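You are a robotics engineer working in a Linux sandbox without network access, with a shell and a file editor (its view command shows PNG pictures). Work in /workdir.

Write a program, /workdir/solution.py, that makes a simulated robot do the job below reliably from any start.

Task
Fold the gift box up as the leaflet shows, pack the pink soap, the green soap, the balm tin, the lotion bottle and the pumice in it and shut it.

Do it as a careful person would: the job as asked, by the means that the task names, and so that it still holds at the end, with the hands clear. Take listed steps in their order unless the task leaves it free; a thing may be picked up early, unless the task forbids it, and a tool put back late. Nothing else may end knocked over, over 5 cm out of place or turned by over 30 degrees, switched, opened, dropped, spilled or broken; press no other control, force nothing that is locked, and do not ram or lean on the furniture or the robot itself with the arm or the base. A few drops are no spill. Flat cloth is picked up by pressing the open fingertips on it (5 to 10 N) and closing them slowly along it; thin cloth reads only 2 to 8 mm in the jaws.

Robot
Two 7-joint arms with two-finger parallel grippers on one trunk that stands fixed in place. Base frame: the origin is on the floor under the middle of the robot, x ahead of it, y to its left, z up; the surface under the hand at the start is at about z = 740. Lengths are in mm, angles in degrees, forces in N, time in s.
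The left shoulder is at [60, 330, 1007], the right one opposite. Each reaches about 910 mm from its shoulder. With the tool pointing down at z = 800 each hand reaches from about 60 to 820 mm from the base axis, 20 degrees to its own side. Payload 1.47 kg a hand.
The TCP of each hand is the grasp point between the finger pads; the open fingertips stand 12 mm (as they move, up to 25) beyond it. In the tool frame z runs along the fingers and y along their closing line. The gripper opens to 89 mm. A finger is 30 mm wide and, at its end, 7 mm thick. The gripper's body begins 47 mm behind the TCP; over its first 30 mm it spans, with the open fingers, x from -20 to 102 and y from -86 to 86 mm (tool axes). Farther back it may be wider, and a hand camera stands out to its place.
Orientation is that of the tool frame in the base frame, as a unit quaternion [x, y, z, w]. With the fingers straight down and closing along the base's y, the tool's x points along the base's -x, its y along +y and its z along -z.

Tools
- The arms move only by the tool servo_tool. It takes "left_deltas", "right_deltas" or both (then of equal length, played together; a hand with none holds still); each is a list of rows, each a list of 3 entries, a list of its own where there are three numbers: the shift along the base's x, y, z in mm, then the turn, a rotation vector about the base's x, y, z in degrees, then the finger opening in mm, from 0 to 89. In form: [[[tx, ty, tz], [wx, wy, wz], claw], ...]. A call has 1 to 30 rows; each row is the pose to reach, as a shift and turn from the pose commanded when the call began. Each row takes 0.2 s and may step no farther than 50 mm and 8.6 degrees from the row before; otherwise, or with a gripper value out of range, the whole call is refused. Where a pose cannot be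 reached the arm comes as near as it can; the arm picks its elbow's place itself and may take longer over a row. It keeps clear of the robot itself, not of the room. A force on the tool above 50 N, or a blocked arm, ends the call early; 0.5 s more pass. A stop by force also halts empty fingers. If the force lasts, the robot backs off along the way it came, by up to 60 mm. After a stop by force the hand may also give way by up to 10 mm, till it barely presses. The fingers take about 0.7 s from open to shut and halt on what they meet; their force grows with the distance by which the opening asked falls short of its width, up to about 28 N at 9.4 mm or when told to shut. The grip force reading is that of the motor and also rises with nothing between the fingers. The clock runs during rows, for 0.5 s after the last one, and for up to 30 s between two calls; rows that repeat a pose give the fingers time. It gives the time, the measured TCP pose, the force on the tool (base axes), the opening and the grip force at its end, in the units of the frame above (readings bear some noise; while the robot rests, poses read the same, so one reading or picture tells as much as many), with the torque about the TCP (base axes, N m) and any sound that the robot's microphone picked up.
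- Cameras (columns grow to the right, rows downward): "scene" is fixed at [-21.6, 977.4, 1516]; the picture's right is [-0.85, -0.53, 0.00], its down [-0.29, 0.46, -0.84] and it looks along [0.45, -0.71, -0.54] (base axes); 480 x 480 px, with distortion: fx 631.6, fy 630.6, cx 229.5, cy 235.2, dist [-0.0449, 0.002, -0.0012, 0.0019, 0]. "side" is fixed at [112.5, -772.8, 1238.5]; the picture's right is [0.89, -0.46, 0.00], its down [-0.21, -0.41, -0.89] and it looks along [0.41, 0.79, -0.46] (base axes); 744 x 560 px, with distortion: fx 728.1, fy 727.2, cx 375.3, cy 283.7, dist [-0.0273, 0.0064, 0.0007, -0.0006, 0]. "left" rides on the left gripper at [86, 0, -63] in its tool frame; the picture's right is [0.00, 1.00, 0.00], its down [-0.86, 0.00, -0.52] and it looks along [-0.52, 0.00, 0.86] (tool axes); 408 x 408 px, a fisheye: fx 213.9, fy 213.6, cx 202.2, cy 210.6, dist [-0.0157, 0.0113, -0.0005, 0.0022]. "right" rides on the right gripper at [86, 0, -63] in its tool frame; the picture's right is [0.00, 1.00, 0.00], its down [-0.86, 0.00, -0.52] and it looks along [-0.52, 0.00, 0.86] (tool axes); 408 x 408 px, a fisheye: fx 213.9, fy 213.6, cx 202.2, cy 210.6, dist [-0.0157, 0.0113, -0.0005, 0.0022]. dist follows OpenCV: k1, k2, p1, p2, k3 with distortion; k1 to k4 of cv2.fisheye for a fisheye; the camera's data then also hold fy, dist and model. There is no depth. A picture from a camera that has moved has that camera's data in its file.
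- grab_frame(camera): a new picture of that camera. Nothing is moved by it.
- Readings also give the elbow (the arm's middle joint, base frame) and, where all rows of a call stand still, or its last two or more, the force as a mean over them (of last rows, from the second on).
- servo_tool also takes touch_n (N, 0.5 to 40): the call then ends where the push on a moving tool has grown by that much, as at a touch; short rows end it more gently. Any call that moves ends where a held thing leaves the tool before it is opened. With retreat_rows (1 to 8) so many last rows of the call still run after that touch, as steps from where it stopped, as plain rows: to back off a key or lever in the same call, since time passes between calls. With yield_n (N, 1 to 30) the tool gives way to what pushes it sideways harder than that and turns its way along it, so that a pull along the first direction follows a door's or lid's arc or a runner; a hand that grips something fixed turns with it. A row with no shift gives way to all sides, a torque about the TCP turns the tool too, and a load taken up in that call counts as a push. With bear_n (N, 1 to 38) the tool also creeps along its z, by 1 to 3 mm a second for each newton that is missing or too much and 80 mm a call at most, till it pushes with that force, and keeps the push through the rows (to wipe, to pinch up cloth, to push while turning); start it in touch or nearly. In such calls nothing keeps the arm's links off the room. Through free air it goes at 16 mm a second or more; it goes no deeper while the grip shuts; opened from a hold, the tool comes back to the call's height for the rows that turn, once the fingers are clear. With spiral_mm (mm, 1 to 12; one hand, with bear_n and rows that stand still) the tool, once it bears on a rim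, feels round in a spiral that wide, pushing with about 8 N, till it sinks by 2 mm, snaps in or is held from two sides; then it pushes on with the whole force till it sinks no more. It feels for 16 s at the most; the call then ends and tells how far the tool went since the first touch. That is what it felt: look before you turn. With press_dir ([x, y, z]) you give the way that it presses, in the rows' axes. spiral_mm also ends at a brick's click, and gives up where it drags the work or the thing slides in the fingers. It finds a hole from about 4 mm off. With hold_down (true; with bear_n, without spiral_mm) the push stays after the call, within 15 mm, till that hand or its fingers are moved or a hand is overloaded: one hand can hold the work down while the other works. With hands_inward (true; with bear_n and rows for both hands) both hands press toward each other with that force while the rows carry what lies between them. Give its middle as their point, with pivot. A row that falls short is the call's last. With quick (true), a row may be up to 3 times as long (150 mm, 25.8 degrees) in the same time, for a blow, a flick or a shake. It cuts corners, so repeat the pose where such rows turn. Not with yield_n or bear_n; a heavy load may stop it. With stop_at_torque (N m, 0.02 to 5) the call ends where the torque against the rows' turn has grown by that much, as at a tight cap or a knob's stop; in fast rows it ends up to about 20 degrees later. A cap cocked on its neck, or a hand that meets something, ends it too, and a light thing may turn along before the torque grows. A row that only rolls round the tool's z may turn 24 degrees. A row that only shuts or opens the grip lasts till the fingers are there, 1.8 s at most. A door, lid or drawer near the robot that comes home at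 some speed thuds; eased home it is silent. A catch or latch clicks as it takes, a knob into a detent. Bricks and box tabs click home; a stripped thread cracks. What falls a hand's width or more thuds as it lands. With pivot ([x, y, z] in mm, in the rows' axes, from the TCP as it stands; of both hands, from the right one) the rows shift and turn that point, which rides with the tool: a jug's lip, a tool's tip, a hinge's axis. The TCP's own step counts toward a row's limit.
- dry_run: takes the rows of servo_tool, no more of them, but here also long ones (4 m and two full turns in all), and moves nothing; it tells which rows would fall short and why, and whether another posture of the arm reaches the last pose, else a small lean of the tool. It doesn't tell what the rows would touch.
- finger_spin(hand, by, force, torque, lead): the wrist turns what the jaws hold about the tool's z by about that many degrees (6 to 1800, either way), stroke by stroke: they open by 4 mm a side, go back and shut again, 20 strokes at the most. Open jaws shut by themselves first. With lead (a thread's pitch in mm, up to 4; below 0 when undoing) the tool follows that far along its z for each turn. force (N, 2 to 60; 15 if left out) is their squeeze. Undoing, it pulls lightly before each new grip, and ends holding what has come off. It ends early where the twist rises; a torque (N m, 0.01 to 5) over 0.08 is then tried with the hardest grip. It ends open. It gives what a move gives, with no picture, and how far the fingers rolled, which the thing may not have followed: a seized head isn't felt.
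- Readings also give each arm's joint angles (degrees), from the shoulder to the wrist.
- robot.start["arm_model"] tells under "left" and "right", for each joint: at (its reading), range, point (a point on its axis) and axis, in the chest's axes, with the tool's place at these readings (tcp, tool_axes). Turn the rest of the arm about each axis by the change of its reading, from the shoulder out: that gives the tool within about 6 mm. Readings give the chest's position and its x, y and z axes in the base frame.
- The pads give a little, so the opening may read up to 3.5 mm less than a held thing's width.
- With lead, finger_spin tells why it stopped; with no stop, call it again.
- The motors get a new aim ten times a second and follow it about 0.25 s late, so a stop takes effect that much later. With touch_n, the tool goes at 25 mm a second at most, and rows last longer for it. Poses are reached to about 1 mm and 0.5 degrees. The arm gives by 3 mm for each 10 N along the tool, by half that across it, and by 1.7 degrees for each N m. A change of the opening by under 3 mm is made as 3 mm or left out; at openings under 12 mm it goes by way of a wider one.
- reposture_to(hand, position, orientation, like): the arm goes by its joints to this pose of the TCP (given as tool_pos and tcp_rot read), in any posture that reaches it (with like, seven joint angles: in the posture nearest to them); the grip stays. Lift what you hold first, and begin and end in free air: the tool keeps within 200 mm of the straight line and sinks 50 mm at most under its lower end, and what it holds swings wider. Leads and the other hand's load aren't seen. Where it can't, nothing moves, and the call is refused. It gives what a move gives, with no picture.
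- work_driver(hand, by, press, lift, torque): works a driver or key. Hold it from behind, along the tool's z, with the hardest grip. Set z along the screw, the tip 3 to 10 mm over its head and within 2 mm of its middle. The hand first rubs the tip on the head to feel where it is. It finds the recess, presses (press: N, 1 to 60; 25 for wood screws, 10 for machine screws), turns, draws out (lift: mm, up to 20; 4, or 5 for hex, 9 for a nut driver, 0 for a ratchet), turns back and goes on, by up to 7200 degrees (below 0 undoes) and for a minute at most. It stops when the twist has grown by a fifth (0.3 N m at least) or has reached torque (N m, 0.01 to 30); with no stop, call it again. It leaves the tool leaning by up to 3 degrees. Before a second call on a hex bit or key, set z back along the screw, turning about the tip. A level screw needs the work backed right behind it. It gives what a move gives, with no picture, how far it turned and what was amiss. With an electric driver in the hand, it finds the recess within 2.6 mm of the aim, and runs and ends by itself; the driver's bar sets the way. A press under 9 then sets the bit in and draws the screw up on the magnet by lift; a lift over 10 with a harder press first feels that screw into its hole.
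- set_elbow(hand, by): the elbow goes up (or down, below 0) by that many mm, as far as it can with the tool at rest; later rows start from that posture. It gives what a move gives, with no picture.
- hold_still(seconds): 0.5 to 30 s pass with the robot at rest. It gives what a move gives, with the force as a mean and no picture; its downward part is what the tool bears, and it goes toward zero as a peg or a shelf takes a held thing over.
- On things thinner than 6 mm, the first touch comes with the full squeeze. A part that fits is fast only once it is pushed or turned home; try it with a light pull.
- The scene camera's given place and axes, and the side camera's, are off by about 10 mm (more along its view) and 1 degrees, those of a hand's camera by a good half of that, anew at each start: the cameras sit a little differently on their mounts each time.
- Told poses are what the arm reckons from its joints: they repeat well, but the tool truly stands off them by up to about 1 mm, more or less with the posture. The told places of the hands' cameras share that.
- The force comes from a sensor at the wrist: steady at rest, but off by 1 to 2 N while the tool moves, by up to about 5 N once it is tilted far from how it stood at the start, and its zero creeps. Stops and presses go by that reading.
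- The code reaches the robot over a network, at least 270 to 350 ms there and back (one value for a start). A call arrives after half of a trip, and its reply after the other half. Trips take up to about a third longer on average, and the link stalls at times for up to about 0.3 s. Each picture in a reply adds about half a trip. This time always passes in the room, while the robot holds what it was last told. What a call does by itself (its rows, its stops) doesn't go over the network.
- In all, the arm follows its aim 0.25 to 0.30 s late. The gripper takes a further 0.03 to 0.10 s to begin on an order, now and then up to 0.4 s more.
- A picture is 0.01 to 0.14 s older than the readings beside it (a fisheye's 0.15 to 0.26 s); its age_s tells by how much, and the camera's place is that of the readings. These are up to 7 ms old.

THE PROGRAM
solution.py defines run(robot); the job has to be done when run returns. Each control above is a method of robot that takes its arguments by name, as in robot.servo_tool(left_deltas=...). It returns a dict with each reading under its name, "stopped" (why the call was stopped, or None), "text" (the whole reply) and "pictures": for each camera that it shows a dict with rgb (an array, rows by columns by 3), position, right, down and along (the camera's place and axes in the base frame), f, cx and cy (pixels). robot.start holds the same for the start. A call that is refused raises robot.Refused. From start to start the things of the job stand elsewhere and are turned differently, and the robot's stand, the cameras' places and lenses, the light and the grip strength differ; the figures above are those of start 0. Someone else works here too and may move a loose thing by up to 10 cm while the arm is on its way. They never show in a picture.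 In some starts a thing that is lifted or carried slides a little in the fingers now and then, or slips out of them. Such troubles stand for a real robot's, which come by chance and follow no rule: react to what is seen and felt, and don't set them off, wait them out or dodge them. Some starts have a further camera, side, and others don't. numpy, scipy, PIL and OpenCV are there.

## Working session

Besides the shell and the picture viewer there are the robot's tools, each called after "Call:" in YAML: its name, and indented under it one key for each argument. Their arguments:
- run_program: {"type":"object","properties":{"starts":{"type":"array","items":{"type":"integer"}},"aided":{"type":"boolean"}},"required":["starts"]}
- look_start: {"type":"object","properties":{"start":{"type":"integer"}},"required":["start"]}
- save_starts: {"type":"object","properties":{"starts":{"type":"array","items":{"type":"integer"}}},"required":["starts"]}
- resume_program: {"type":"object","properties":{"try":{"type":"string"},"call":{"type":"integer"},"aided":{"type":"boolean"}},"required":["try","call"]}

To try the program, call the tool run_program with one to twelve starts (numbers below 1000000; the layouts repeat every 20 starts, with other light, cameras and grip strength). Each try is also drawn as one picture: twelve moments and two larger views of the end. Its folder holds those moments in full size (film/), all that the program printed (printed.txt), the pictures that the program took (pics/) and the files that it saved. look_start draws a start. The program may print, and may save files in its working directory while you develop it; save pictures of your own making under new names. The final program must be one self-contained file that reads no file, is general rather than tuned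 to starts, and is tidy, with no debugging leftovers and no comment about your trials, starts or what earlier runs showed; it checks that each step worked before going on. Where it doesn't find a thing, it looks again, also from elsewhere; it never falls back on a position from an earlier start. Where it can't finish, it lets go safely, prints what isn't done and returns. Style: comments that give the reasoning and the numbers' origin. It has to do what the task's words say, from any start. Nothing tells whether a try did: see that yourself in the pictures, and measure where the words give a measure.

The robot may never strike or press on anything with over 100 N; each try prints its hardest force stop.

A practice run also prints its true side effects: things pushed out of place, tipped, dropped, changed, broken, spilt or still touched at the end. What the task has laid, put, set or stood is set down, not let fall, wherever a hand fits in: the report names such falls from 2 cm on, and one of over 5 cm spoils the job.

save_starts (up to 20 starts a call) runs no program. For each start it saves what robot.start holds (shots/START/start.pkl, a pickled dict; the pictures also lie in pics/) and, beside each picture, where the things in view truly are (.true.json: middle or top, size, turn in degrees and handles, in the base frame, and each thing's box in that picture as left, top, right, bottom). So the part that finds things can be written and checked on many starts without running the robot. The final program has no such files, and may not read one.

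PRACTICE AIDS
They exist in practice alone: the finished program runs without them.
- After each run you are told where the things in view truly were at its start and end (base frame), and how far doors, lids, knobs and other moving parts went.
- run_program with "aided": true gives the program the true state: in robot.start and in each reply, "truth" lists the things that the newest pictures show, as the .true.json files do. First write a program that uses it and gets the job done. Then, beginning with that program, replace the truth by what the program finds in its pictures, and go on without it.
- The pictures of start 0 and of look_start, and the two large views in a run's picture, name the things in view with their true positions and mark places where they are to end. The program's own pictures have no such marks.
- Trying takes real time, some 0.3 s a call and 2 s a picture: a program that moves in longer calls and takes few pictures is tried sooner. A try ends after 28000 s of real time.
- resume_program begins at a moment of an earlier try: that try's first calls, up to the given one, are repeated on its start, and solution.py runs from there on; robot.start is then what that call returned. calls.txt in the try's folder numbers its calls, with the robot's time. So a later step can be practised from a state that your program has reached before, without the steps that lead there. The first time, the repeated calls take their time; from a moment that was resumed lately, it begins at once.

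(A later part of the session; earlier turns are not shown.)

```bash
cd /workdir; cat src/50_plan.py src/60_job.py
```

```text
# ---------------------------------------------------------------- where to work

def arm_spare(arm, room):
    """In mm; a degree of the last joint's travel, which ends at 175, counts for two."""
    return min(arm.spare, 2 * (160 - abs(arm.roll)), arm.clearance(room) - 8)


def spares(group, box, room):
    """Everything that this group of steps could run short of with the box here, in mm."""
    yield room.clearance(box.place()).min() - 8
    holder = group.holder and Arm(group.holder.hand, group.holder.at(box))
    if holder:
        yield arm_spare(holder, room)
    for step in group.steps:
        for stance in step.stances:
            arm = Arm(stance.hand, stance.at(box))
            yield arm_spare(arm, room)
            if holder and stance.hand != group.holder.hand:
                yield 3 * (arm.gap(holder) - 5)
            if stance.z == 0:                            # the finger feels for the table there
                yield box.at(stance.x, stance.y)[0] - room.edge - 25
        yield Arm(step.hand, lifted(step.stances[0].at(box), HOVER)).spare + 8


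def spare(group, box, room, floor=-np.inf):
    """The least of the spares; the count is cut short once that is under `floor`."""
    # The floor stays on the table, and well on it where nothing holds it; each hand stays on its own side.
    least = min(box.at(x, y)[0] for x in (-SIDE_X, SIDE_X) for y in (-WALL_Y, WALL_Y)) - room.edge
    least = min(least + (10 if group.holder else -30), 3 * (42 - abs(wrap(box.yaw + 78))))
    for value in spares(group, box, room):
        least = min(least, value)
        if least < floor:
            break
    return least


def work_places(groups, box, room):
    """Poses for the box, the best first: room for as many of the next groups as can be, and the most of it."""
    rated = []
    for x in room.edge + np.arange(80, 321, 20):
        for y in range(60, 381, 20):
            for yaw in range(-108, -41, 11):
                trial, least, count = box.moved(x, y, yaw), 20, 0
                for group in groups:
                    value = spare(group, trial, room, 4 if count else -30)
                    if value >= 4 or not count:
                        least = min(least, value)
                    if value < 4:
                        break
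                    count += 1
                    trial = trial.folded({name: angle for step in group.steps for name, angle in step.folds.items()})
                cost = np.linalg.norm(trial.centre - box.centre) / 30 + abs(yaw + 80) / 10
                rated.append((count + min(least, 20) / 10 - cost / 20, least, box.moved(x, y, yaw)))
    return [(least, place) for _, least, place in sorted(rated, key=lambda row: -row[0])]


def drag_plan(box, goal, room):
    """The best way to drag the box to `goal` by a raised side: its spare, the jaws' stance and the box's poses."""
    start, end = np.array([*box.centre[:2], box.yaw]), np.array([*goal.centre[:2], box.yaw + wrap(goal.yaw - box.yaw)])
    allowed = min(room.clearance(box.place()).min() - 3, 8)
    plans = []
    for corner in (start, [*end[:2], start[2]], [*start[:2], end[2]]):
        way = [box.moved(*pose) for pose in (*np.linspace(start, corner, 7), *np.linspace(corner, end, 7))]
        clear = min(room.clearance(place.place()).min() for place in way) - allowed
        for side in (side for side in HANDS if box.folds[side + " side"] > 55):
            for stance in (Stance(hand, SIGN[side] * SIDE_X, 0, 22, camera) for hand in HANDS for camera in (-90, 90)):
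                arms = [Arm(stance.hand, stance.at(place)) for place in way]
                if max(abs(np.diff([arm.roll for arm in arms]))) < 90:
                    least = min(clear + 3, *(arm_spare(arm, room) for arm in arms))
                    plans.append((min(least, 3) + 0.01 * min(least, 30) + (stance.hand == side) - len(plans) / 100,
                                  least, stance, way))
    return max(plans, key=lambda plan: plan[0], default=(0, -np.inf, None, None))[1:]


# ---------------------------------------------------------------- the job

class Job:
    def __init__(self, robot):
        self.robot, self.rig = robot, Rig(robot)
        self.mounts = {hand: np.zeros(7) for hand in HANDS}
        self.box = self.room = None
        self.locked = set()          # creases that cannot move any more
        self.seen = {}               # where each thing was last seen
        self.load = None             # the thing in the right hand
        self.groups = []             # what is left to do

    def look(self, hand):
        self.rig.go(hand, self.rig.aim[hand])        # pictures lag by up to 0.26 s, so rest a moment first
        return View(hand, self.robot.grab_frame(camera=hand)["pictures"][hand], self.mounts[hand])

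    def height(self):
        """At which the fingertips can travel anywhere over the box."""
        return max(HOVER, self.box.place()[:, 2].max() - TABLE + 45)

    def calibrate(self, hand):
        """Find the flat blank, and fit the mount of this hand's camera to views of it from all round."""
        # From the blank's middle: x, y and the camera's side.  The right hand's second view takes in the things.
        places = {"left": [(-70, 0, 180), (-40, 110, 90), (40, 30, 0), (-20, 330, 90)],
                  "right": [(-40, -130, -90), (-30, -400, -90), (70, -160, 0), (-90, -110, 170)]}[hand]
        for aside in (0, 120, -120):
            views, self.mounts[hand][:] = [], 0
            for x, y, camera in places:
                pose = Pose(self.box.at(0, 60, 270) + [x, y + (0 if views else aside), 0], tool_axes(camera), 89)
                while Arm(hand, pose).spare < 15:
                    pose = shifted(pose, 10 * unit(SHOULDER[hand] + [300, 0, 0] - pose.tcp))
                self.rig.travel(hand, pose, 200)
                views.append(self.look(hand))
                if len(views) == 1:
                    self.box = fit_box(views, search_box(views[0], self.box, 250, 180))
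            self.box = fit_box(views, self.box, mount=self.mounts[hand], widths=(12, 8, 5, 3, 3))
            # Had someone moved the blank between two of the pictures, they would not agree.
            counts = np.array([agreement([view], self.box) for view in views])
            if (counts[:, 0] >= 0.6 * counts[:, 1]).all() and counts[:, 0].sum() > 200:
                self.rig.make_way(hand, 230)
                self.rig.straighten(hand)
                return views
        raise Failed("the flat box was not found")

    def survey(self):
        self.rig.jump("right", Pose(np.array([400.0, -330, 1020]), tool_axes(-90), 89))
        self.box = Box(450, 170, -70)                # the middle of the search, where both hands reach well
        left, right = self.calibrate("left"), self.calibrate("right")
        self.room = self.rig.room = Room(left + right, self.box)
        for view in right[:2]:
            self.note(find_things(view, view.position, 350))

    def note(self, things):
        self.seen.update({name: thing.place for name, thing in things.items()
                          if thing.place[0] > self.room.edge and self.room.look_up(self.room.tall, thing.place) > 0})

    def locate(self, views, steps=()):
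        """Fit the box to the views, after telling how these steps came out.  Returns whether it is there."""
        for wide in (False, True):
            box = search_box(views[-1], self.box, 130, 24) if wide else self.box
            if steps:
                box = fit_box(views, box, widths=(9, 5))
            for step in steps:
                if step.outcomes:
                    box = likeliest(views, box, step.outcomes)
            box = fit_box(views, box, {name: 5 for name, angle in box.folds.items() if angle > 5 and name not in self.locked})
            hits, due = agreement(views, box)
            if hits > 30 and hits > (0.55 if wide else 0.72) * due:
                self.box = box
                return True
        return False

    def inspect(self, steps=()):
        """Let go, and look at the box from both sides."""
        rig = self.rig
        rig.come_up(self.height())
        for higher in (0, 90):
            views = []
            for hand in sorted(HANDS, key=lambda hand: -abs(rig.tip(hand)[1] - self.box.centre[1])):
                outward = -SIGN[hand] * 90
                tip = self.box.at(0, 40, max(170, self.height() + 10) + higher) + heading(outward) * (125 + higher)
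                with contextlib.suppress(Upset):         # a view from short of the place will do
                    rig.travel(hand, tip_pose(tip, tool_axes(outward, 15, outward)), self.height())
                views.append(self.look(hand))
                with contextlib.suppress(Upset):
                    rig.straighten(hand)
            if self.locate(views, steps):
                return
        raise Failed("the box is not to be found any more")

    def make_room(self, groups):
        """Drag the box by a raised side to where the next steps can be done, unless they can be done here."""
        rig = self.rig
        for _ in range(3):
            box, here = self.box, spare(groups[0], self.box, self.room)
            if here >= 0:
                return
            for least, goal in work_places(groups, box, self.room)[:60]:
                free, stance, way = drag_plan(box, goal, self.room)
                if least > here + 4 and free >= 0:
                    break
            else:
                return
            # The side leans outward; the jaws come down over the middle of the part that they take.
            side = "right side" if stance.x > 0 else "left side"
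            wide = stance._replace(x=stance.x + math.copysign(30 * cosd(box.folds[side]), stance.x), width=44).at(box)
            rig.travel(stance.hand, lifted(wide, 60), self.height())
            if rig.spare_along(stance.hand, [stance.at(place) for place in way]) < 15:
                rig.make_way(OTHER[stance.hand], self.height())
            if not rig.go(stance.hand, wide, touch_n=5, step=5):
                rig.grip(stance.hand, 0)
                if 1 < rig.read(stance.hand, "width") < 7:
                    rig.go(stance.hand, *[shifted(stance.at(place), UP) for place in way[1:]], step=15, angle=4)
                rig.grip(stance.hand, 34)
            self.box = way[-1]
            self.inspect()

    def hold(self, stance, force):
        """Press a fingertip on the card and leave it there.  Leaning, it touches with its edge."""
        rig, hand = self.rig, stance.hand
        pose = shifted(stance.at(self.box), UP * HALF_FINGER * sind(stance.lean))
        rig.travel(hand, lifted(pose, self.height() + 10), self.height())
        rig.elbow_out(hand)
        rig.approach(hand, lifted(pose, 62))
        if not rig.go(hand, shifted(pose, 9 * UP), touch_n=5, step=5):
            rig.go(hand, shifted(pose, -9 * UP), touch_n=3, step=3)
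        if abs(rig.read(hand, "tool_pos")[2] - pose.tcp[2]) > 6:
            raise Upset("the holding finger did not come down on the card")
        rig.bear(hand, force, -UP, hold_down=True, yield_n=1)
        rig.holder = hand

    def carry_out(self, group):
        rig = self.rig
        if group.holder:
            self.hold(group.holder, group.force)
        for step in group.steps:
            if step.done(self.box):
                continue
            if group.holder:
                # Seen from right above the spot, the camera's remaining errors matter least.
                rig.travel(step.hand, lifted(step.stances[0].at(self.box), self.height()), self.height())
                if not self.locate([self.look(step.hand)]) or np.linalg.norm(
                        self.box.local(rig.tip(rig.holder))[:2] - group.holder[1:3]) > 12:
                    raise Upset("the box is not under the holding finger as planned")
            step.work(self)
            step.made, self.box = True, self.box.folded(step.folds)

    def finish(self, choices, later=()):
        """Do one of these groups, the one with the most room, until the pictures show all its steps done."""
        for _ in range(6):
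            if len(choices) > 1:
                group = max(choices, key=lambda group: min(20, *spares(group, self.box, self.room)))
            else:
                group = choices[0]
            steps = [step for step in group.steps if not step.done(self.box)]
            try:
                if len(choices) == 1:
                    self.make_room([group, *later])
                self.carry_out(group)
            except Upset as upset:
                print("trying again:", upset)
                self.let_go()
            self.inspect(steps)
            if all(step.done(self.box) for step in group.steps):
                return group
        raise Failed("gave up at the " + next(step.name for step in group.steps if not step.done(self.box)))

    def release(self):
        """Open the jaws just enough to clear the thing, and come up."""
        self.rig.grip("right", LOOKS[self.load][1] + 6)
        self.load = None
        self.rig.rise("right", 70)

    def let_go(self):
        """After an upset: set down what the hand still carries, and open jaws that hold the card."""
        rig = self.rig
        for hand in HANDS:
            rig.take_over(hand)
        if self.load:
            self.seen[self.load] = rig.tip("right")
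            if rig.holds("right"):
                rig.shift("right", UP * (TABLE - rig.tip("right")[2]), touch_n=3, step=3)
            self.release()
        for hand in HANDS:
            if rig.holds(hand):
                rig.grip(hand, 34)

    def ground(self, place):
        """The height of what a thing at this place lies on."""
        return BOARD_HEIGHT if self.room.look_up(self.room.low, place) < 0 else CARD / 2

    def find(self, name):
        """Look for a thing from right above: where it was last seen, else wherever the right hand can see.

        Returns the thing, the height of its ground and the places of the others near it.
        """
        rig, edge = self.rig, self.room.edge
        for spot in [None, (edge + 230, -200), self.box.at(100, 0)[:2], (edge + 130, -400), (edge + 350, -330)]:
            if spot is not None:
                rig.travel("right", self.overhead(np.array([*spot, TABLE]), 260), self.height())
                view = self.look("right")
                self.note(find_things(view, view.position, 350))
            for _ in range(2):
                if name not in self.seen:
                    break
                place = self.seen.pop(name)
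                rig.travel("right", self.overhead(place, self.height()), self.height())
                things = find_things(self.look("right"), place, 170, self.ground(place))
                self.note(things)
                thing = things.pop(name, None)
                if thing and np.linalg.norm(thing.place[:2] - place[:2]) < 35:
                    return thing, self.ground(thing.place), [other.place for other in things.values()]
        raise Failed(f"the {name} was not found")

    def overhead(self, place, height):
        """A pose of the right hand with its camera over `place`, from the side that suits the arm best."""
        poses = [tip_pose(np.array([*(place - 70 * heading(camera))[:2], TABLE + height]), tool_axes(camera), 89)
                 for camera in range(-180, 180, 30)]
        arms = [Arm("right", pose) for pose in poses]
        return max(zip(poses, arms), key=lambda pair: min(arm_spare(pair[1], self.room), 30) - abs(pair[1].roll - 60) / 20)[0]

    def grasp(self, thing, base, others):
        """The pose in which to take a thing across its width, with the fingertips 3 mm above its ground."""
        length, width = LOOKS[thing.name][:2]
        cameras = range(0, 360, 15) if length == width else (thing.yaw, thing.yaw + 180)
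        card = self.box.place()
        card = card[card[:, 2] > TABLE + 10]

        def merit(pose):
            arm = Arm("right", pose)
            fingers = [pose.tcp[:2] + way * (pose.width / 2 + 4) * pose.axes[:2, 1] for way in (-1, 1)]
            beside = min((np.linalg.norm(finger - other[:2]) - 28 for finger in fingers for other in others), default=20)
            room = min(10, arm.spare, 2 * (160 - abs(arm.roll)), beside, arm.distance(card) + 12)
            return room - abs(arm.roll - 60) / 50 + pose.width / 10

        tip = np.array([*thing.place[:2], TABLE + base + 3])
        return max((tip_pose(tip, tool_axes(camera), width + play) for camera in cameras for play in (24, 16, 8)), key=merit)

    def look_inside(self):
        """The things that lie in the box, with their places in its frame."""
        for _ in range(2):
            self.rig.travel("right", Stance("right", 20, 30, 140, -90, 8, -45, 89).at(self.box), 140)
            view, before = self.look("right"), self.box
            if not self.locate([view]) or np.linalg.norm(self.box.centre - before.centre) > 8:
                self.box = before
                self.inspect()
            else:
                break
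        things = find_things(view, self.box.centre, 130, CARD)
        self.note(things)
        places = {name: self.box.local(thing.place) for name, thing in things.items()}
        return {name: place for name, place in places.items() if (abs(place[:2]) < [SIDE_X - 15, WALL_Y - 15]).all()}

    def run(self):
        self.survey()
        self.go_on()

    def go_on(self):
        if not self.groups:
            self.groups = later_groups(self.finish(first_sides()).steps[0].name.split()[0])
        while self.groups:
            group = self.finish(self.groups[:1], self.groups[1:])
            if isinstance(group.steps[0], FrontWall):
                self.box, self.locked = self.box.folded(FrontWall.LOCKED), set(FrontWall.LOCKED)
            self.groups.pop(0)

    def give_up(self, reason):
        left = dict.fromkeys(step.name for group in self.groups for step in group.steps if not step.done(self.box))
        print(f"not done: {', '.join(left) or 'folding, packing and shutting the box'} ({reason})")
        for move in (self.let_go, lambda: self.rig.come_up(200)):
            with contextlib.suppress(Failed, Upset, self.robot.Refused):
                move()


def run(robot):
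    job = Job(robot)
    try:
        job.run()
    except (Failed, Upset, robot.Refused) as error:
        job.give_up(error)
```

```bash
cd /workdir; cat dev/debug.py dev/lib.py dev/t_th.py dev/t_th2.py dev/t_l2.py dev/ed.py dev/mk.py
```

```text
# ================================================================ development only
import pickle,base64,zlib,traceback,time as _time
np.set_printoptions(precision=1,suppress=True,linewidth=220)
class Spy:
    def __init__(s,r,n=0): s.r=r; s.n=n; s.start={'arm_model':ARM_MODEL,**r.start}; s.Refused=r.Refused; s.T={}; s.fresh={}; s.t=r.start['time']; s.note(r.start)
    def note(s,o):
        for t in o.get('truth') or []: s.T[t['name'].replace('gift box ','').replace('lid wing','wing').replace('lid flap','flap')]=t
    def __getattr__(s,name):
        def call(**kw):
            o=getattr(s.r,name)(**kw); s.n+=1; s.t=o.get('time',s.t); s.note(o)
            x=[l for l in o['text'].split('\n') if not l.startswith(('left_','right_','chest','time','stopped','stops so','picture','truth')) and 'joints allow' not in l and name!='grab_frame']
            if x or (o.get('stopped') and 'touch_n' not in kw): print(f'   ~[{s.n}]',(o.get('stopped') or '')[:150],[l[:160] for l in x])
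            return o
        return call
SPY=None
_print=print
def print(*a):
    with open('log.txt','a') as f: _print(*a,file=f)
    if str(a[0]).startswith(('trying','not done','Traceback')): _print(f'[{SPY.n}]',*[str(x)[:600 if 'Traceback' in str(x) else 70] for x in a])
def P(*a): print(f'[{SPY.n} {SPY.t:.0f}s]',*a)
def ab(k): return ''.join(w[0] for w in k.split()) if ' ' in k else k[:2]
def show(job,tag):
    b=job.box; o=f'{tag} box {b.centre[:2]} {b.yaw:.1f}'; T=SPY.T
    if 'gift box' in T: t=T['gift box']; o+=f" err {b.local(np.array(t['centre'],float))[:2]*-1} {wrap(b.yaw-t['yaw']):.1f}"+(f" TILT {t['tilt']}" if t.get('tilt') else '')
    o+=' '+' '.join(f"{ab(k)}={a:.0f}"+(f"/{T[k]['now']:.0f}" if k in T and 'now' in T[k] else '') for k,a in b.folds.items() if k not in job.locked and (a>3 or T.get(k,{}).get('now',0)>3))
    P(o)
def wrap_(cls,name,before=None,after=None):
    f=getattr(cls,name)
    def g(self,*a,**k):
        if before: before(self,*a,**k)
        r=f(self,*a,**k)
        if after: after(self,r,*a,**k)
        return r
    setattr(cls,name,g)
JOB=None
def loc_after(job,r,views,steps=()):
    h,d=agreement(views,job.box); show(job,f"  {'see' if r else 'LOST'}{len(views)} {h}/{d}")
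wrap_(Job,'locate',after=loc_after)
def save(job,choices,later=()):
    P('== group',[s.name for s in choices[0].steps] if len(choices)==1 else 'first side')
    dump(job)
    if STOP_AT is not None and (len(job.groups) or 9)<=STOP_AT: raise Failed('dev stop')
def dump(job,*a):
    r=job.room; st=dict(n=SPY.n,mounts=job.mounts,box=(*job.box.centre[:2],job.box.yaw,job.box.folds),locked=job.locked,seen=job.seen,left=len(job.groups),first=getattr(job,'first',None),
        room=(r.edge,r.low.astype(np.int16),r.tall.astype(np.int16)),aim={h:tuple(p) for h,p in job.rig.aim.items()})
    open(f'state_{SPY.n:03d}.pkl','wb').write(zlib.compress(pickle.dumps(st)))
def co(job,group):
    global TRIES
    dump(job); P('  carry_out'); TRIES[group.steps[0].name]=TRIES.get(group.steps[0].name,0)+1
    if TRIES[group.steps[0].name]>MAX_TRIES: raise Failed('dev: tries')
TRIES={}
wrap_(Job,'carry_out',before=co)
def fin(job,r,choices,later=()):
    if len(choices)>1: job.first=r.steps[0].name.split()[0]
wrap_(Job,'finish',before=save,after=fin)
wrap_(Job,'survey',after=lambda job,r:(show(job,'survey'),P('edge',job.room.edge,{h:m.round(2).tolist() for h,m in job.mounts.items()},{k:v[:2].round().tolist() for k,v in job.seen.items()})))
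def tipinfo(h):
    g=JOB.rig; return f"{h[0]} tip {JOB.box.local(g.tip(h))} F {g.force(h)@JOB.box.basis} w {g.read(h,'width')}"
wrap_(Job,'hold',after=lambda job,r,s,f:P('  hold',tipinfo(s.hand)))
for c in (Flap,Ear,Upright,FrontWall,BackWall,Pack,Shut): wrap_(c,'work',before=lambda s,job:P('  step',s.name,s.hand))
wrap_(Job,'let_go',before=lambda job:P('  at upset',tipinfo('left'),'|',tipinfo('right')))
wrap_(Job,'make_room',before=lambda job,g:P(f'  spare {spare(g[0],job.box,job.room):.0f}'))
wrap_(Rig,'jump',before=lambda g,h,p,s=0:P('  jump',h,s,f'off {g.wandered(h,s):.0f}'),after=lambda g,r,h,p,s=0:g.wandered(h,s)>25 and P(f'  still off {g.wandered(h,s):.0f}'))
wrap_(Rig,'make_way',after=lambda g,r,h,z:r and P('  parked',h))
wrap_(Rig,'grip',after=lambda g,r,h,w:P('   grip',w,tipinfo(h)))
def found(job,r,name):
    t=SPY.T.get(name); P(f'   found {name} score {r[0].score:.2f} base {r[1]}',r[0].place[:2],round(r[0].yaw),*((np.array(t['centre']),t['yaw']) if t else ()))
wrap_(Job,'find',after=found)
wrap_(Job,'look_inside',before=dump)
wrap_(Job,'look_inside',after=lambda job,r:P('   inside',{k[:3]:v[:2].round().tolist() for k,v in r.items()},{k[:3]:(job.box.local(np.array(SPY.T[k]['centre'],float)).round().tolist(),round(wrap(SPY.T[k]['yaw']-job.box.yaw))) for k in LOOKS if k in SPY.T and k in r}))
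def verbose(g,r,ways,*a,**k):
    if JOB.box is not None and any(t in CUR or t=='all' for t in VERBOSE) and CUR!='inspect':
        P('      ',' | '.join(tipinfo(h) for h in ways),[x for x in k if x in('touch_n','bear_n')] or '',' '.join(f"{ab(n)}={t['now']:.0f}" for n,t in SPY.T.items() if 'now' in t and abs(t['now'])>1 and n not in JOB.locked))
CUR=''
def setcur(s,job):
    global CUR; CUR=s.name
for c in (Flap,Ear,Upright,FrontWall,BackWall,Pack,Shut): wrap_(c,'work',before=setcur)
wrap_(Job,'inspect',before=lambda job,steps=():globals().__setitem__('CUR','inspect'))
wrap_(Rig,'play',after=verbose)
_Job=Job; _run=run
class Job(_Job):
    def __init__(s,robot):
        global JOB; super().__init__(robot); JOB=s
    def run(s):
        try:
            if not RESUME: return super().run()
            st=pickle.loads(zlib.decompress(base64.b64decode(RESUME))); SPY.n=st['n']
            s.mounts,s.box,s.locked,s.seen=st['mounts'],Box(*st['box']),st['locked'],st['seen']; s.rig.aim={h:Pose(*p) for h,p in st['aim'].items()}
            r=s.room=s.rig.room=Room.__new__(Room); r.plan=Plan((480,100),620,3.0); r.edge,r.low,r.tall=st['room'][0],st['room'][1].astype(float),st['room'][2].astype(float)
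            s.first=st['first']
            if s.first: s.groups=later_groups(s.first)[-st['left']:]
            s.go_on()
        except Failed: raise
        except Exception: print(traceback.format_exc()[-900:].join(['Traceback ',''])); raise
def run(robot):
    global SPY; SPY=Spy(robot); _run(SPY); P('end')
import glob,json,os,sys,time
from PIL import Image
src=''.join(open(f).read() for f in sorted(glob.glob('/workdir/src/[0-9]*.py')))
open('/tmp/all_src.py','w').write(src)
exec(compile(src,'/tmp/all_src.py','exec'))
np.set_printoptions(precision=2,suppress=True,linewidth=200)
def pic(png):
    c=json.load(open(png[:-4]+'.json')); c['rgb']=np.array(Image.open(png).convert('RGB')); return c
def hand_of(f): return 'left' if f.endswith('left.png') else 'right'
def truth(s):
    T={}
    for f in glob.glob(f'/workdir/shots/{s%20}/pics/*.true.json'):
        for t in json.load(open(f))['things']: T[t['name']]=t
    return T
def draw(view,box,scale=2,width=3):
    im=cv2.resize(view.rgb.astype(np.uint8),None,fx=scale,fy=scale,interpolation=cv2.INTER_CUBIC)
    for u in view.project(box.place()): cv2.circle(im,tuple(np.round((u+.5)*scale-.5).astype(int)),0,(0,0,255),-1)
    e,_=find_edges(view,box,width)
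    for u,r in zip(e[2],edge_errors(view,box,e)): cv2.circle(im,tuple(np.round((u+.5)*scale-.5).astype(int)),1,(0,160,0) if abs(r)<1.5 else (255,0,0),-1)
    return im
def sheet(ims,cols,out='/workdir/m.png'):
    h=max(i.shape[0] for i in ims); w=max(i.shape[1] for i in ims); o=np.zeros((h*((len(ims)+cols-1)//cols),w*cols,3),np.uint8)
    for k,i in enumerate(ims): o[k//cols*h:k//cols*h+i.shape[0],k%cols*w:k%cols*w+i.shape[1]]=i
    Image.fromarray(o).save(out)
FLAT={'gift box':(0,0),'back wall':(0,98.1),'front wall':(0,-98.1),'inner wall':(0,-152.7),'wall top':(0,-125.6),'lid':(0,191),'left side':(-120.6,0),'right side':(120.6,0),'left back ear':(-120.4,97.8),'right back ear':(120.4,97.8),'left front ear':(-120.4,-99.8),'right front ear':(120.4,-99.8),'left lid wing':(-110,194.3),'right lid wing':(110,194.3)}
def true_pose(files):
    T={}
    for f in files:
        for t in json.load(open(f))['things']: T[t['name'].replace('gift box ','')]=t
    A=np.array([FLAT[k] for k in FLAT if k in T]); B=np.array([T[k]['centre'][:2] for k in FLAT if k in T])
    a=(A-A.mean(0))@[1,1j]; b=(B-B.mean(0))@[1,1j]; r=(b*a.conj()).sum(); r/=abs(r); c=B.mean(0)@[1,1j]-r*(A.mean(0)@[1,1j])
    return np.array([c.real,c.imag,np.degrees(np.angle(r))])
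import pickle,zlib
def shots(run):
    """call number -> picture file"""
    calls=[int(l.split()[0]) for l in open(f'/workdir/runs/{run}/calls.txt') if 'grab_frame' in l]
    files=[f for f in sorted(glob.glob(f'/workdir/runs/{run}/pics/*.png'),key=lambda f:int(os.path.basename(f).split('_')[0])) if not os.path.basename(f).startswith('000')]
    return dict(zip(calls[::-1],files[::-1]))
def state(run,call=10**6):
    fs=[f for f in sorted(glob.glob(f'/workdir/runs/{run}/state_*.pkl'),key=lambda f:int(f.split('_')[-1][:-4])) if int(f.split('_')[-1][:-4])<=call]
    return pickle.loads(zlib.decompress(open(fs[-1],'rb').read()))
def view_of(run,call):
    f=shots(run)[call]; return View(hand_of(f),pic(f),state(run)['mounts'][hand_of(f)])
exec(open('/workdir/dev/lib.py').read())
import re
def dataset():
    cal=pickle.load(open('/workdir/dev/cal.pkl','rb')); D=[]
    for s in cal:
        T=truth(s); fr=sorted(glob.glob(f'/workdir/runs/043_start{s}/pics/*_right.png'))
        for i in (0,1,5): D.append((f'{s}.{i}','far',View('right',pic(fr[i]),cal[s]['right']),{k:(np.array(T[k]['centre']),T[k]['yaw'],9) for k in NAMES}))
    for s in range(4):
        run=f'048_start{s}'; T=truth(s); now={k:(np.array(T[k]['centre']),T[k]['yaw'],9) for k in NAMES}; log=open(f'/workdir/runs/{run}/log.txt').read().split('\n')
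        S=shots(run)
        for i,l in enumerate(log):
            m=re.match(r'\[(\d+) .*found',l)
            if m:
                c=int(m[1]); D.append((f'{s}@{c}','over',view_of(run,c),dict(now))); D.append((f'{s}@{c+3}','close',view_of(run,c+3),dict(now)))
            m=re.match(r'\[(\d+) .*inside .* (\{.*\})',l)
            if m:
                c=int(m[1]); b=re.search(r'box \[ *([\d.]+) +([\d.]+) *\] (\S+)',log[i-1]); box=Box(*map(float,b.groups()))
                for k,(p,y) in eval(m[2]).items(): now[[n for n in NAMES if n.startswith(k)][0]]=(box.at(*p),y+box.yaw,2.6)
                D.append((f'{s}@{c}','box',view_of(run,c),dict(now)))
    return D
NAMES=['pink soap','green soap','balm tin','lotion bottle','pumice']
if __name__=='__main__':
    D=dataset(); print(len(D)); L={}
    for tag,kind,v,T in D:
        tones=v.tones()
        for k,(c,yaw,base) in T.items():
            if np.linalg.norm(c[:2]-v.position[:2])>(250 if kind=='far' else 120): continue
            if k=='lotion bottle': c=c-7.5*heading(yaw)
            p=Plan(c,11,1,base+20); 
            if p.of(v,v.clear).min()<.5 and k!='lotion bottle': continue
            L.setdefault((k,kind),[]).append(p.of(v,tones).reshape(-1,3).mean(0))
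    for k,l in sorted(L.items()): print(k,len(l),np.median(l,0),np.min(l,0),np.max(l,0))
    ims=[Plan(np.mean([t[0] for t in T.values()],0),150,1,27).of(v,v.rgb).astype(np.uint8) for tag,kind,v,T in D if tag.endswith('.0')]+[Plan(v.position,150,1,21).of(v,v.rgb).astype(np.uint8) for tag,kind,v,T in D if kind=='box'][2::2]
    sheet(ims,4)
__name__='x'
exec(open('/workdir/dev/t_th.py').read())
D=dataset(); SURE=0.15; G={}; F={}
for tag,kind,v,T in D:
    t0=time.time()
    if kind=='far': f=find_things(v,v.position,350)
    elif kind=='over': f=find_things(v,v.position,140)
    elif kind=='close': f=find_things(v,v.position-v.axes[:,1]*0+ (v.axes[:,2]*[1,1,0])*165,40)
    else: f=find_things(v,v.position,130,2.6)
    o=[]
    for k,t in f.items():
        e=np.linalg.norm(t.place[:2]-T[k][0][:2]); ey=(t.yaw-T[k][1]+90)%180-90 if k!='balm tin' else 0
        (G if e<25 else F).setdefault((kind,k),[]).append((t.score,e,abs(ey),tag))
        o.append(f'{k[:3]} {t.score:.2f} e{e:.0f}/{ey:.0f}')
    if len(sys.argv)>1: print(tag,kind,f'{time.time()-t0:.1f}s',' | '.join(o))
for k,l in sorted(G.items()):
    a=np.array([x[:3] for x in l]); print(k,len(l),'score',np.sort(a[:,0])[:3],np.median(a[:,0]).round(2),'err',np.sort(a[:,1])[-3:],np.sort(a[:,2])[-2:],'false',sorted([(round(float(x[0]),2),x[3]) for x in F.get(k,[])])[-2:])
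exec(open('/workdir/dev/lib.py').read())
ims=[]; SURE=.1
for run,n,files in (('049_start7','pink soap',[416,419]),('049_start7','pumice',[538,541]),('049_start4','pumice',[426,429])):
    for f in files:
        v=view_of(run,f)
        T=truth(int(run[-1]))[n]; c=np.array(T['centre'])
        print(run,f,[(t.name,round(t.score,2),t.place[:2].round(),round(t.yaw)) for t in find_things(v,c,40).values()],c)
        pl=Plan(c,100,0.5,27); ims.append(pl.of(v,v.rgb).astype(np.uint8)); ims.append(v.rgb.astype(np.uint8))
sheet(ims,4)
def sub(f,a,b):
    s=open(f).read(); assert s.count(a)==1,(f,a[:60],s.count(a)); open(f,'w').write(s.replace(a,b))
def between(f,a,b,new):
    s=open(f).read(); i=s.index(a); j=s.index(b,i) if b else len(s); open(f,'w').write(s[:i]+new+s[j:])
H,G,V,R,A,S,PL,J=['/workdir/src/'+x+'.py' for x in '00_head 10_geom 20_vision 25_room 30_arms 40_steps 50_plan 60_job'.split()]; D='/workdir/dev/debug.py'
"""mk.py [final] [resume=state.pkl] [stop=groups left] [v=name,name]"""
import sys,glob,base64,py_compile
a=dict(x.split('=',1) if '=' in x else (x,1) for x in sys.argv[1:])
src=''.join(open(f).read() for f in sorted(glob.glob('/workdir/src/[0-9]*.py')))
if 'final' not in a:
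    import pickle; src+='ARM_MODEL='+repr(pickle.load(open('/workdir/shots/5/start.pkl','rb'))['arm_model'])
    src+=f"\nMAX_TRIES={a.get('tries',9)}\nSTOP_AT={a.get('stop')}\nVERBOSE={a['v'].split(',') if 'v' in a else []}\n"+open('/workdir/dev/debug.py').read()
    if 'extra' in a: src+=open(a['extra']).read()
    src+=f"\nRESUME={base64.b64encode(open(a['resume'],'rb').read()) if 'resume' in a else None}\n"
open('/workdir/solution.py','w').write(src); py_compile.compile('/workdir/solution.py',doraise=True); print(len(src.splitlines()),'lines')
```

```bash
cd /workdir; python3 dev/t_l2.py; time python3 dev/t_th2.py
```

```text
049_start7 416 [('pink soap', np.float64(0.94), array([ 592., -128.]), 0), ('lotion bottle', np.float64(0.29), array([ 620., -125.]), 10), ('pumice', np.float64(0.14), array([ 567., -127.]), 171)] [ 591. -130.  759.]
049_start7 419 [('lotion bottle', np.float64(0.42), array([ 567., -157.]), 2), ('pink soap', np.float64(0.31), array([ 601., -140.]), 90), ('pumice', np.float64(0.25), array([ 560., -105.]), 2)] [ 591. -130.  759.]
049_start7 538 [('pumice', np.float64(0.93), array([ 580., -288.]), 0)] [ 579. -289.  759.]
049_start7 541 [('lotion bottle', np.float64(0.32), array([ 543., -278.]), 84), ('pumice', np.float64(0.25), array([ 546., -303.]), 96), ('balm tin', np.float64(0.23), array([ 588., -289.]), 24)] [ 579. -289.  759.]
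049_start4 426 [('pumice', np.float64(0.91), array([ 536., -139.]), 133)] [ 536. -139.  759.]
049_start4 429 [('balm tin', np.float64(0.22), array([ 573., -143.]), 16), ('pumice', np.float64(0.22), array([ 534., -165.]), 114)] [ 536. -139.  759.]
('box', 'balm tin') 8 score [0.72 0.77 0.79] 0.84 err [1.56 1.56 1.81] [0. 0.] false []
('box', 'green soap') 12 score [0.73 0.74 0.77] 0.79 err [1.68 1.8  2.01] [0.7 0.8] false []
('box', 'lotion bottle') 4 score [0.93 0.94 0.95] 0.94 err [8.21 9.1  9.37] [0.8 0.8] false [(0.15, '0@402'), (0.2, '0@419')]
('box', 'pink soap') 16 score [0.84 0.84 0.87] 0.88 err [4.14 4.83 5.39] [2.  2.1] false []
('box', 'pumice') 2 score [0.84 0.88] 0.86 err [0.16 0.94] [0.8 1.1] false []
('close', 'balm tin') 4 score [0.91 0.92 0.94] 0.93 err [1.22 1.74 2.17] [0. 0.] false [(0.29, '2@446'), (0.29, '3@406')]
('close', 'green soap') 4 score [0.88 0.92 0.94] 0.93 err [1.41 1.44 2.17] [0.4 0.4] false []
('close', 'lotion bottle') 8 score [0.93 0.93 0.94] 0.94 err [8.91 8.98 9.13] [0.4 0.4] false [(0.45, '0@408'), (0.5, '2@411')]
('close', 'pink soap') 4 score [0.41 0.91 0.93] 0.92 err [ 0.47  1.62 12.88] [ 0.4 88.8] false []
('close', 'pumice') 2 score [0.92 0.92] 0.92 err [0.5  2.08] [1.2 2. ] false [(0.32, '0@408'), (0.36, '3@440')]
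('far', 'balm tin') 22 score [0.77 0.78 0.79] 0.88 err [3.05 3.79 3.89] [0. 0.] false [(0.4, '12.0')]
('far', 'green soap') 23 score [0.27 0.82 0.84] 0.9 err [ 2.55  2.58 22.3 ] [1.4 4.6] false []
('far', 'lotion bottle') 21 score [0.74 0.82 0.84] 0.91 err [10.29 10.62 10.96] [1.4 2.8] false [(0.45, '12.0')]
('far', 'pink soap') 20 score [0.87 0.87 0.87] 0.91 err [2.15 2.16 2.73] [1. 1.] false [(0.19, '9.0')]
('far', 'pumice') 22 score [0.73 0.76 0.79] 0.84 err [3.33 3.78 3.79] [2.8 3. ] false [(0.56, '12.0')]
('over', 'balm tin') 12 score [0.9  0.91 0.93] 0.94 err [1.98 2.33 2.45] [0. 0.] false [(0.33, '0@454'), (0.33, '0@469')]
('over', 'green soap') 8 score [0.3  0.34 0.87] 0.92 err [ 2.48 13.48 19.57] [ 2.  87.2] false []
('over', 'lotion bottle') 18 score [0.63 0.9  0.92] 0.95 err [8.98 9.03 9.25] [0.4 1.2] false [(0.36, '3@455'), (0.4, '2@426')]
('over', 'pink soap') 4 score [0.94 0.94 0.95] 0.95 err [0.55 1.57 2.15] [0.4 0.4] false []
('over', 'pumice') 13 score [0.86 0.89 0.9 ] 0.91 err [2.31 3.1  3.19] [2.8 5.2] false []
real	0m31.360s
user	0m22.875s
sys	0m9.873s
```

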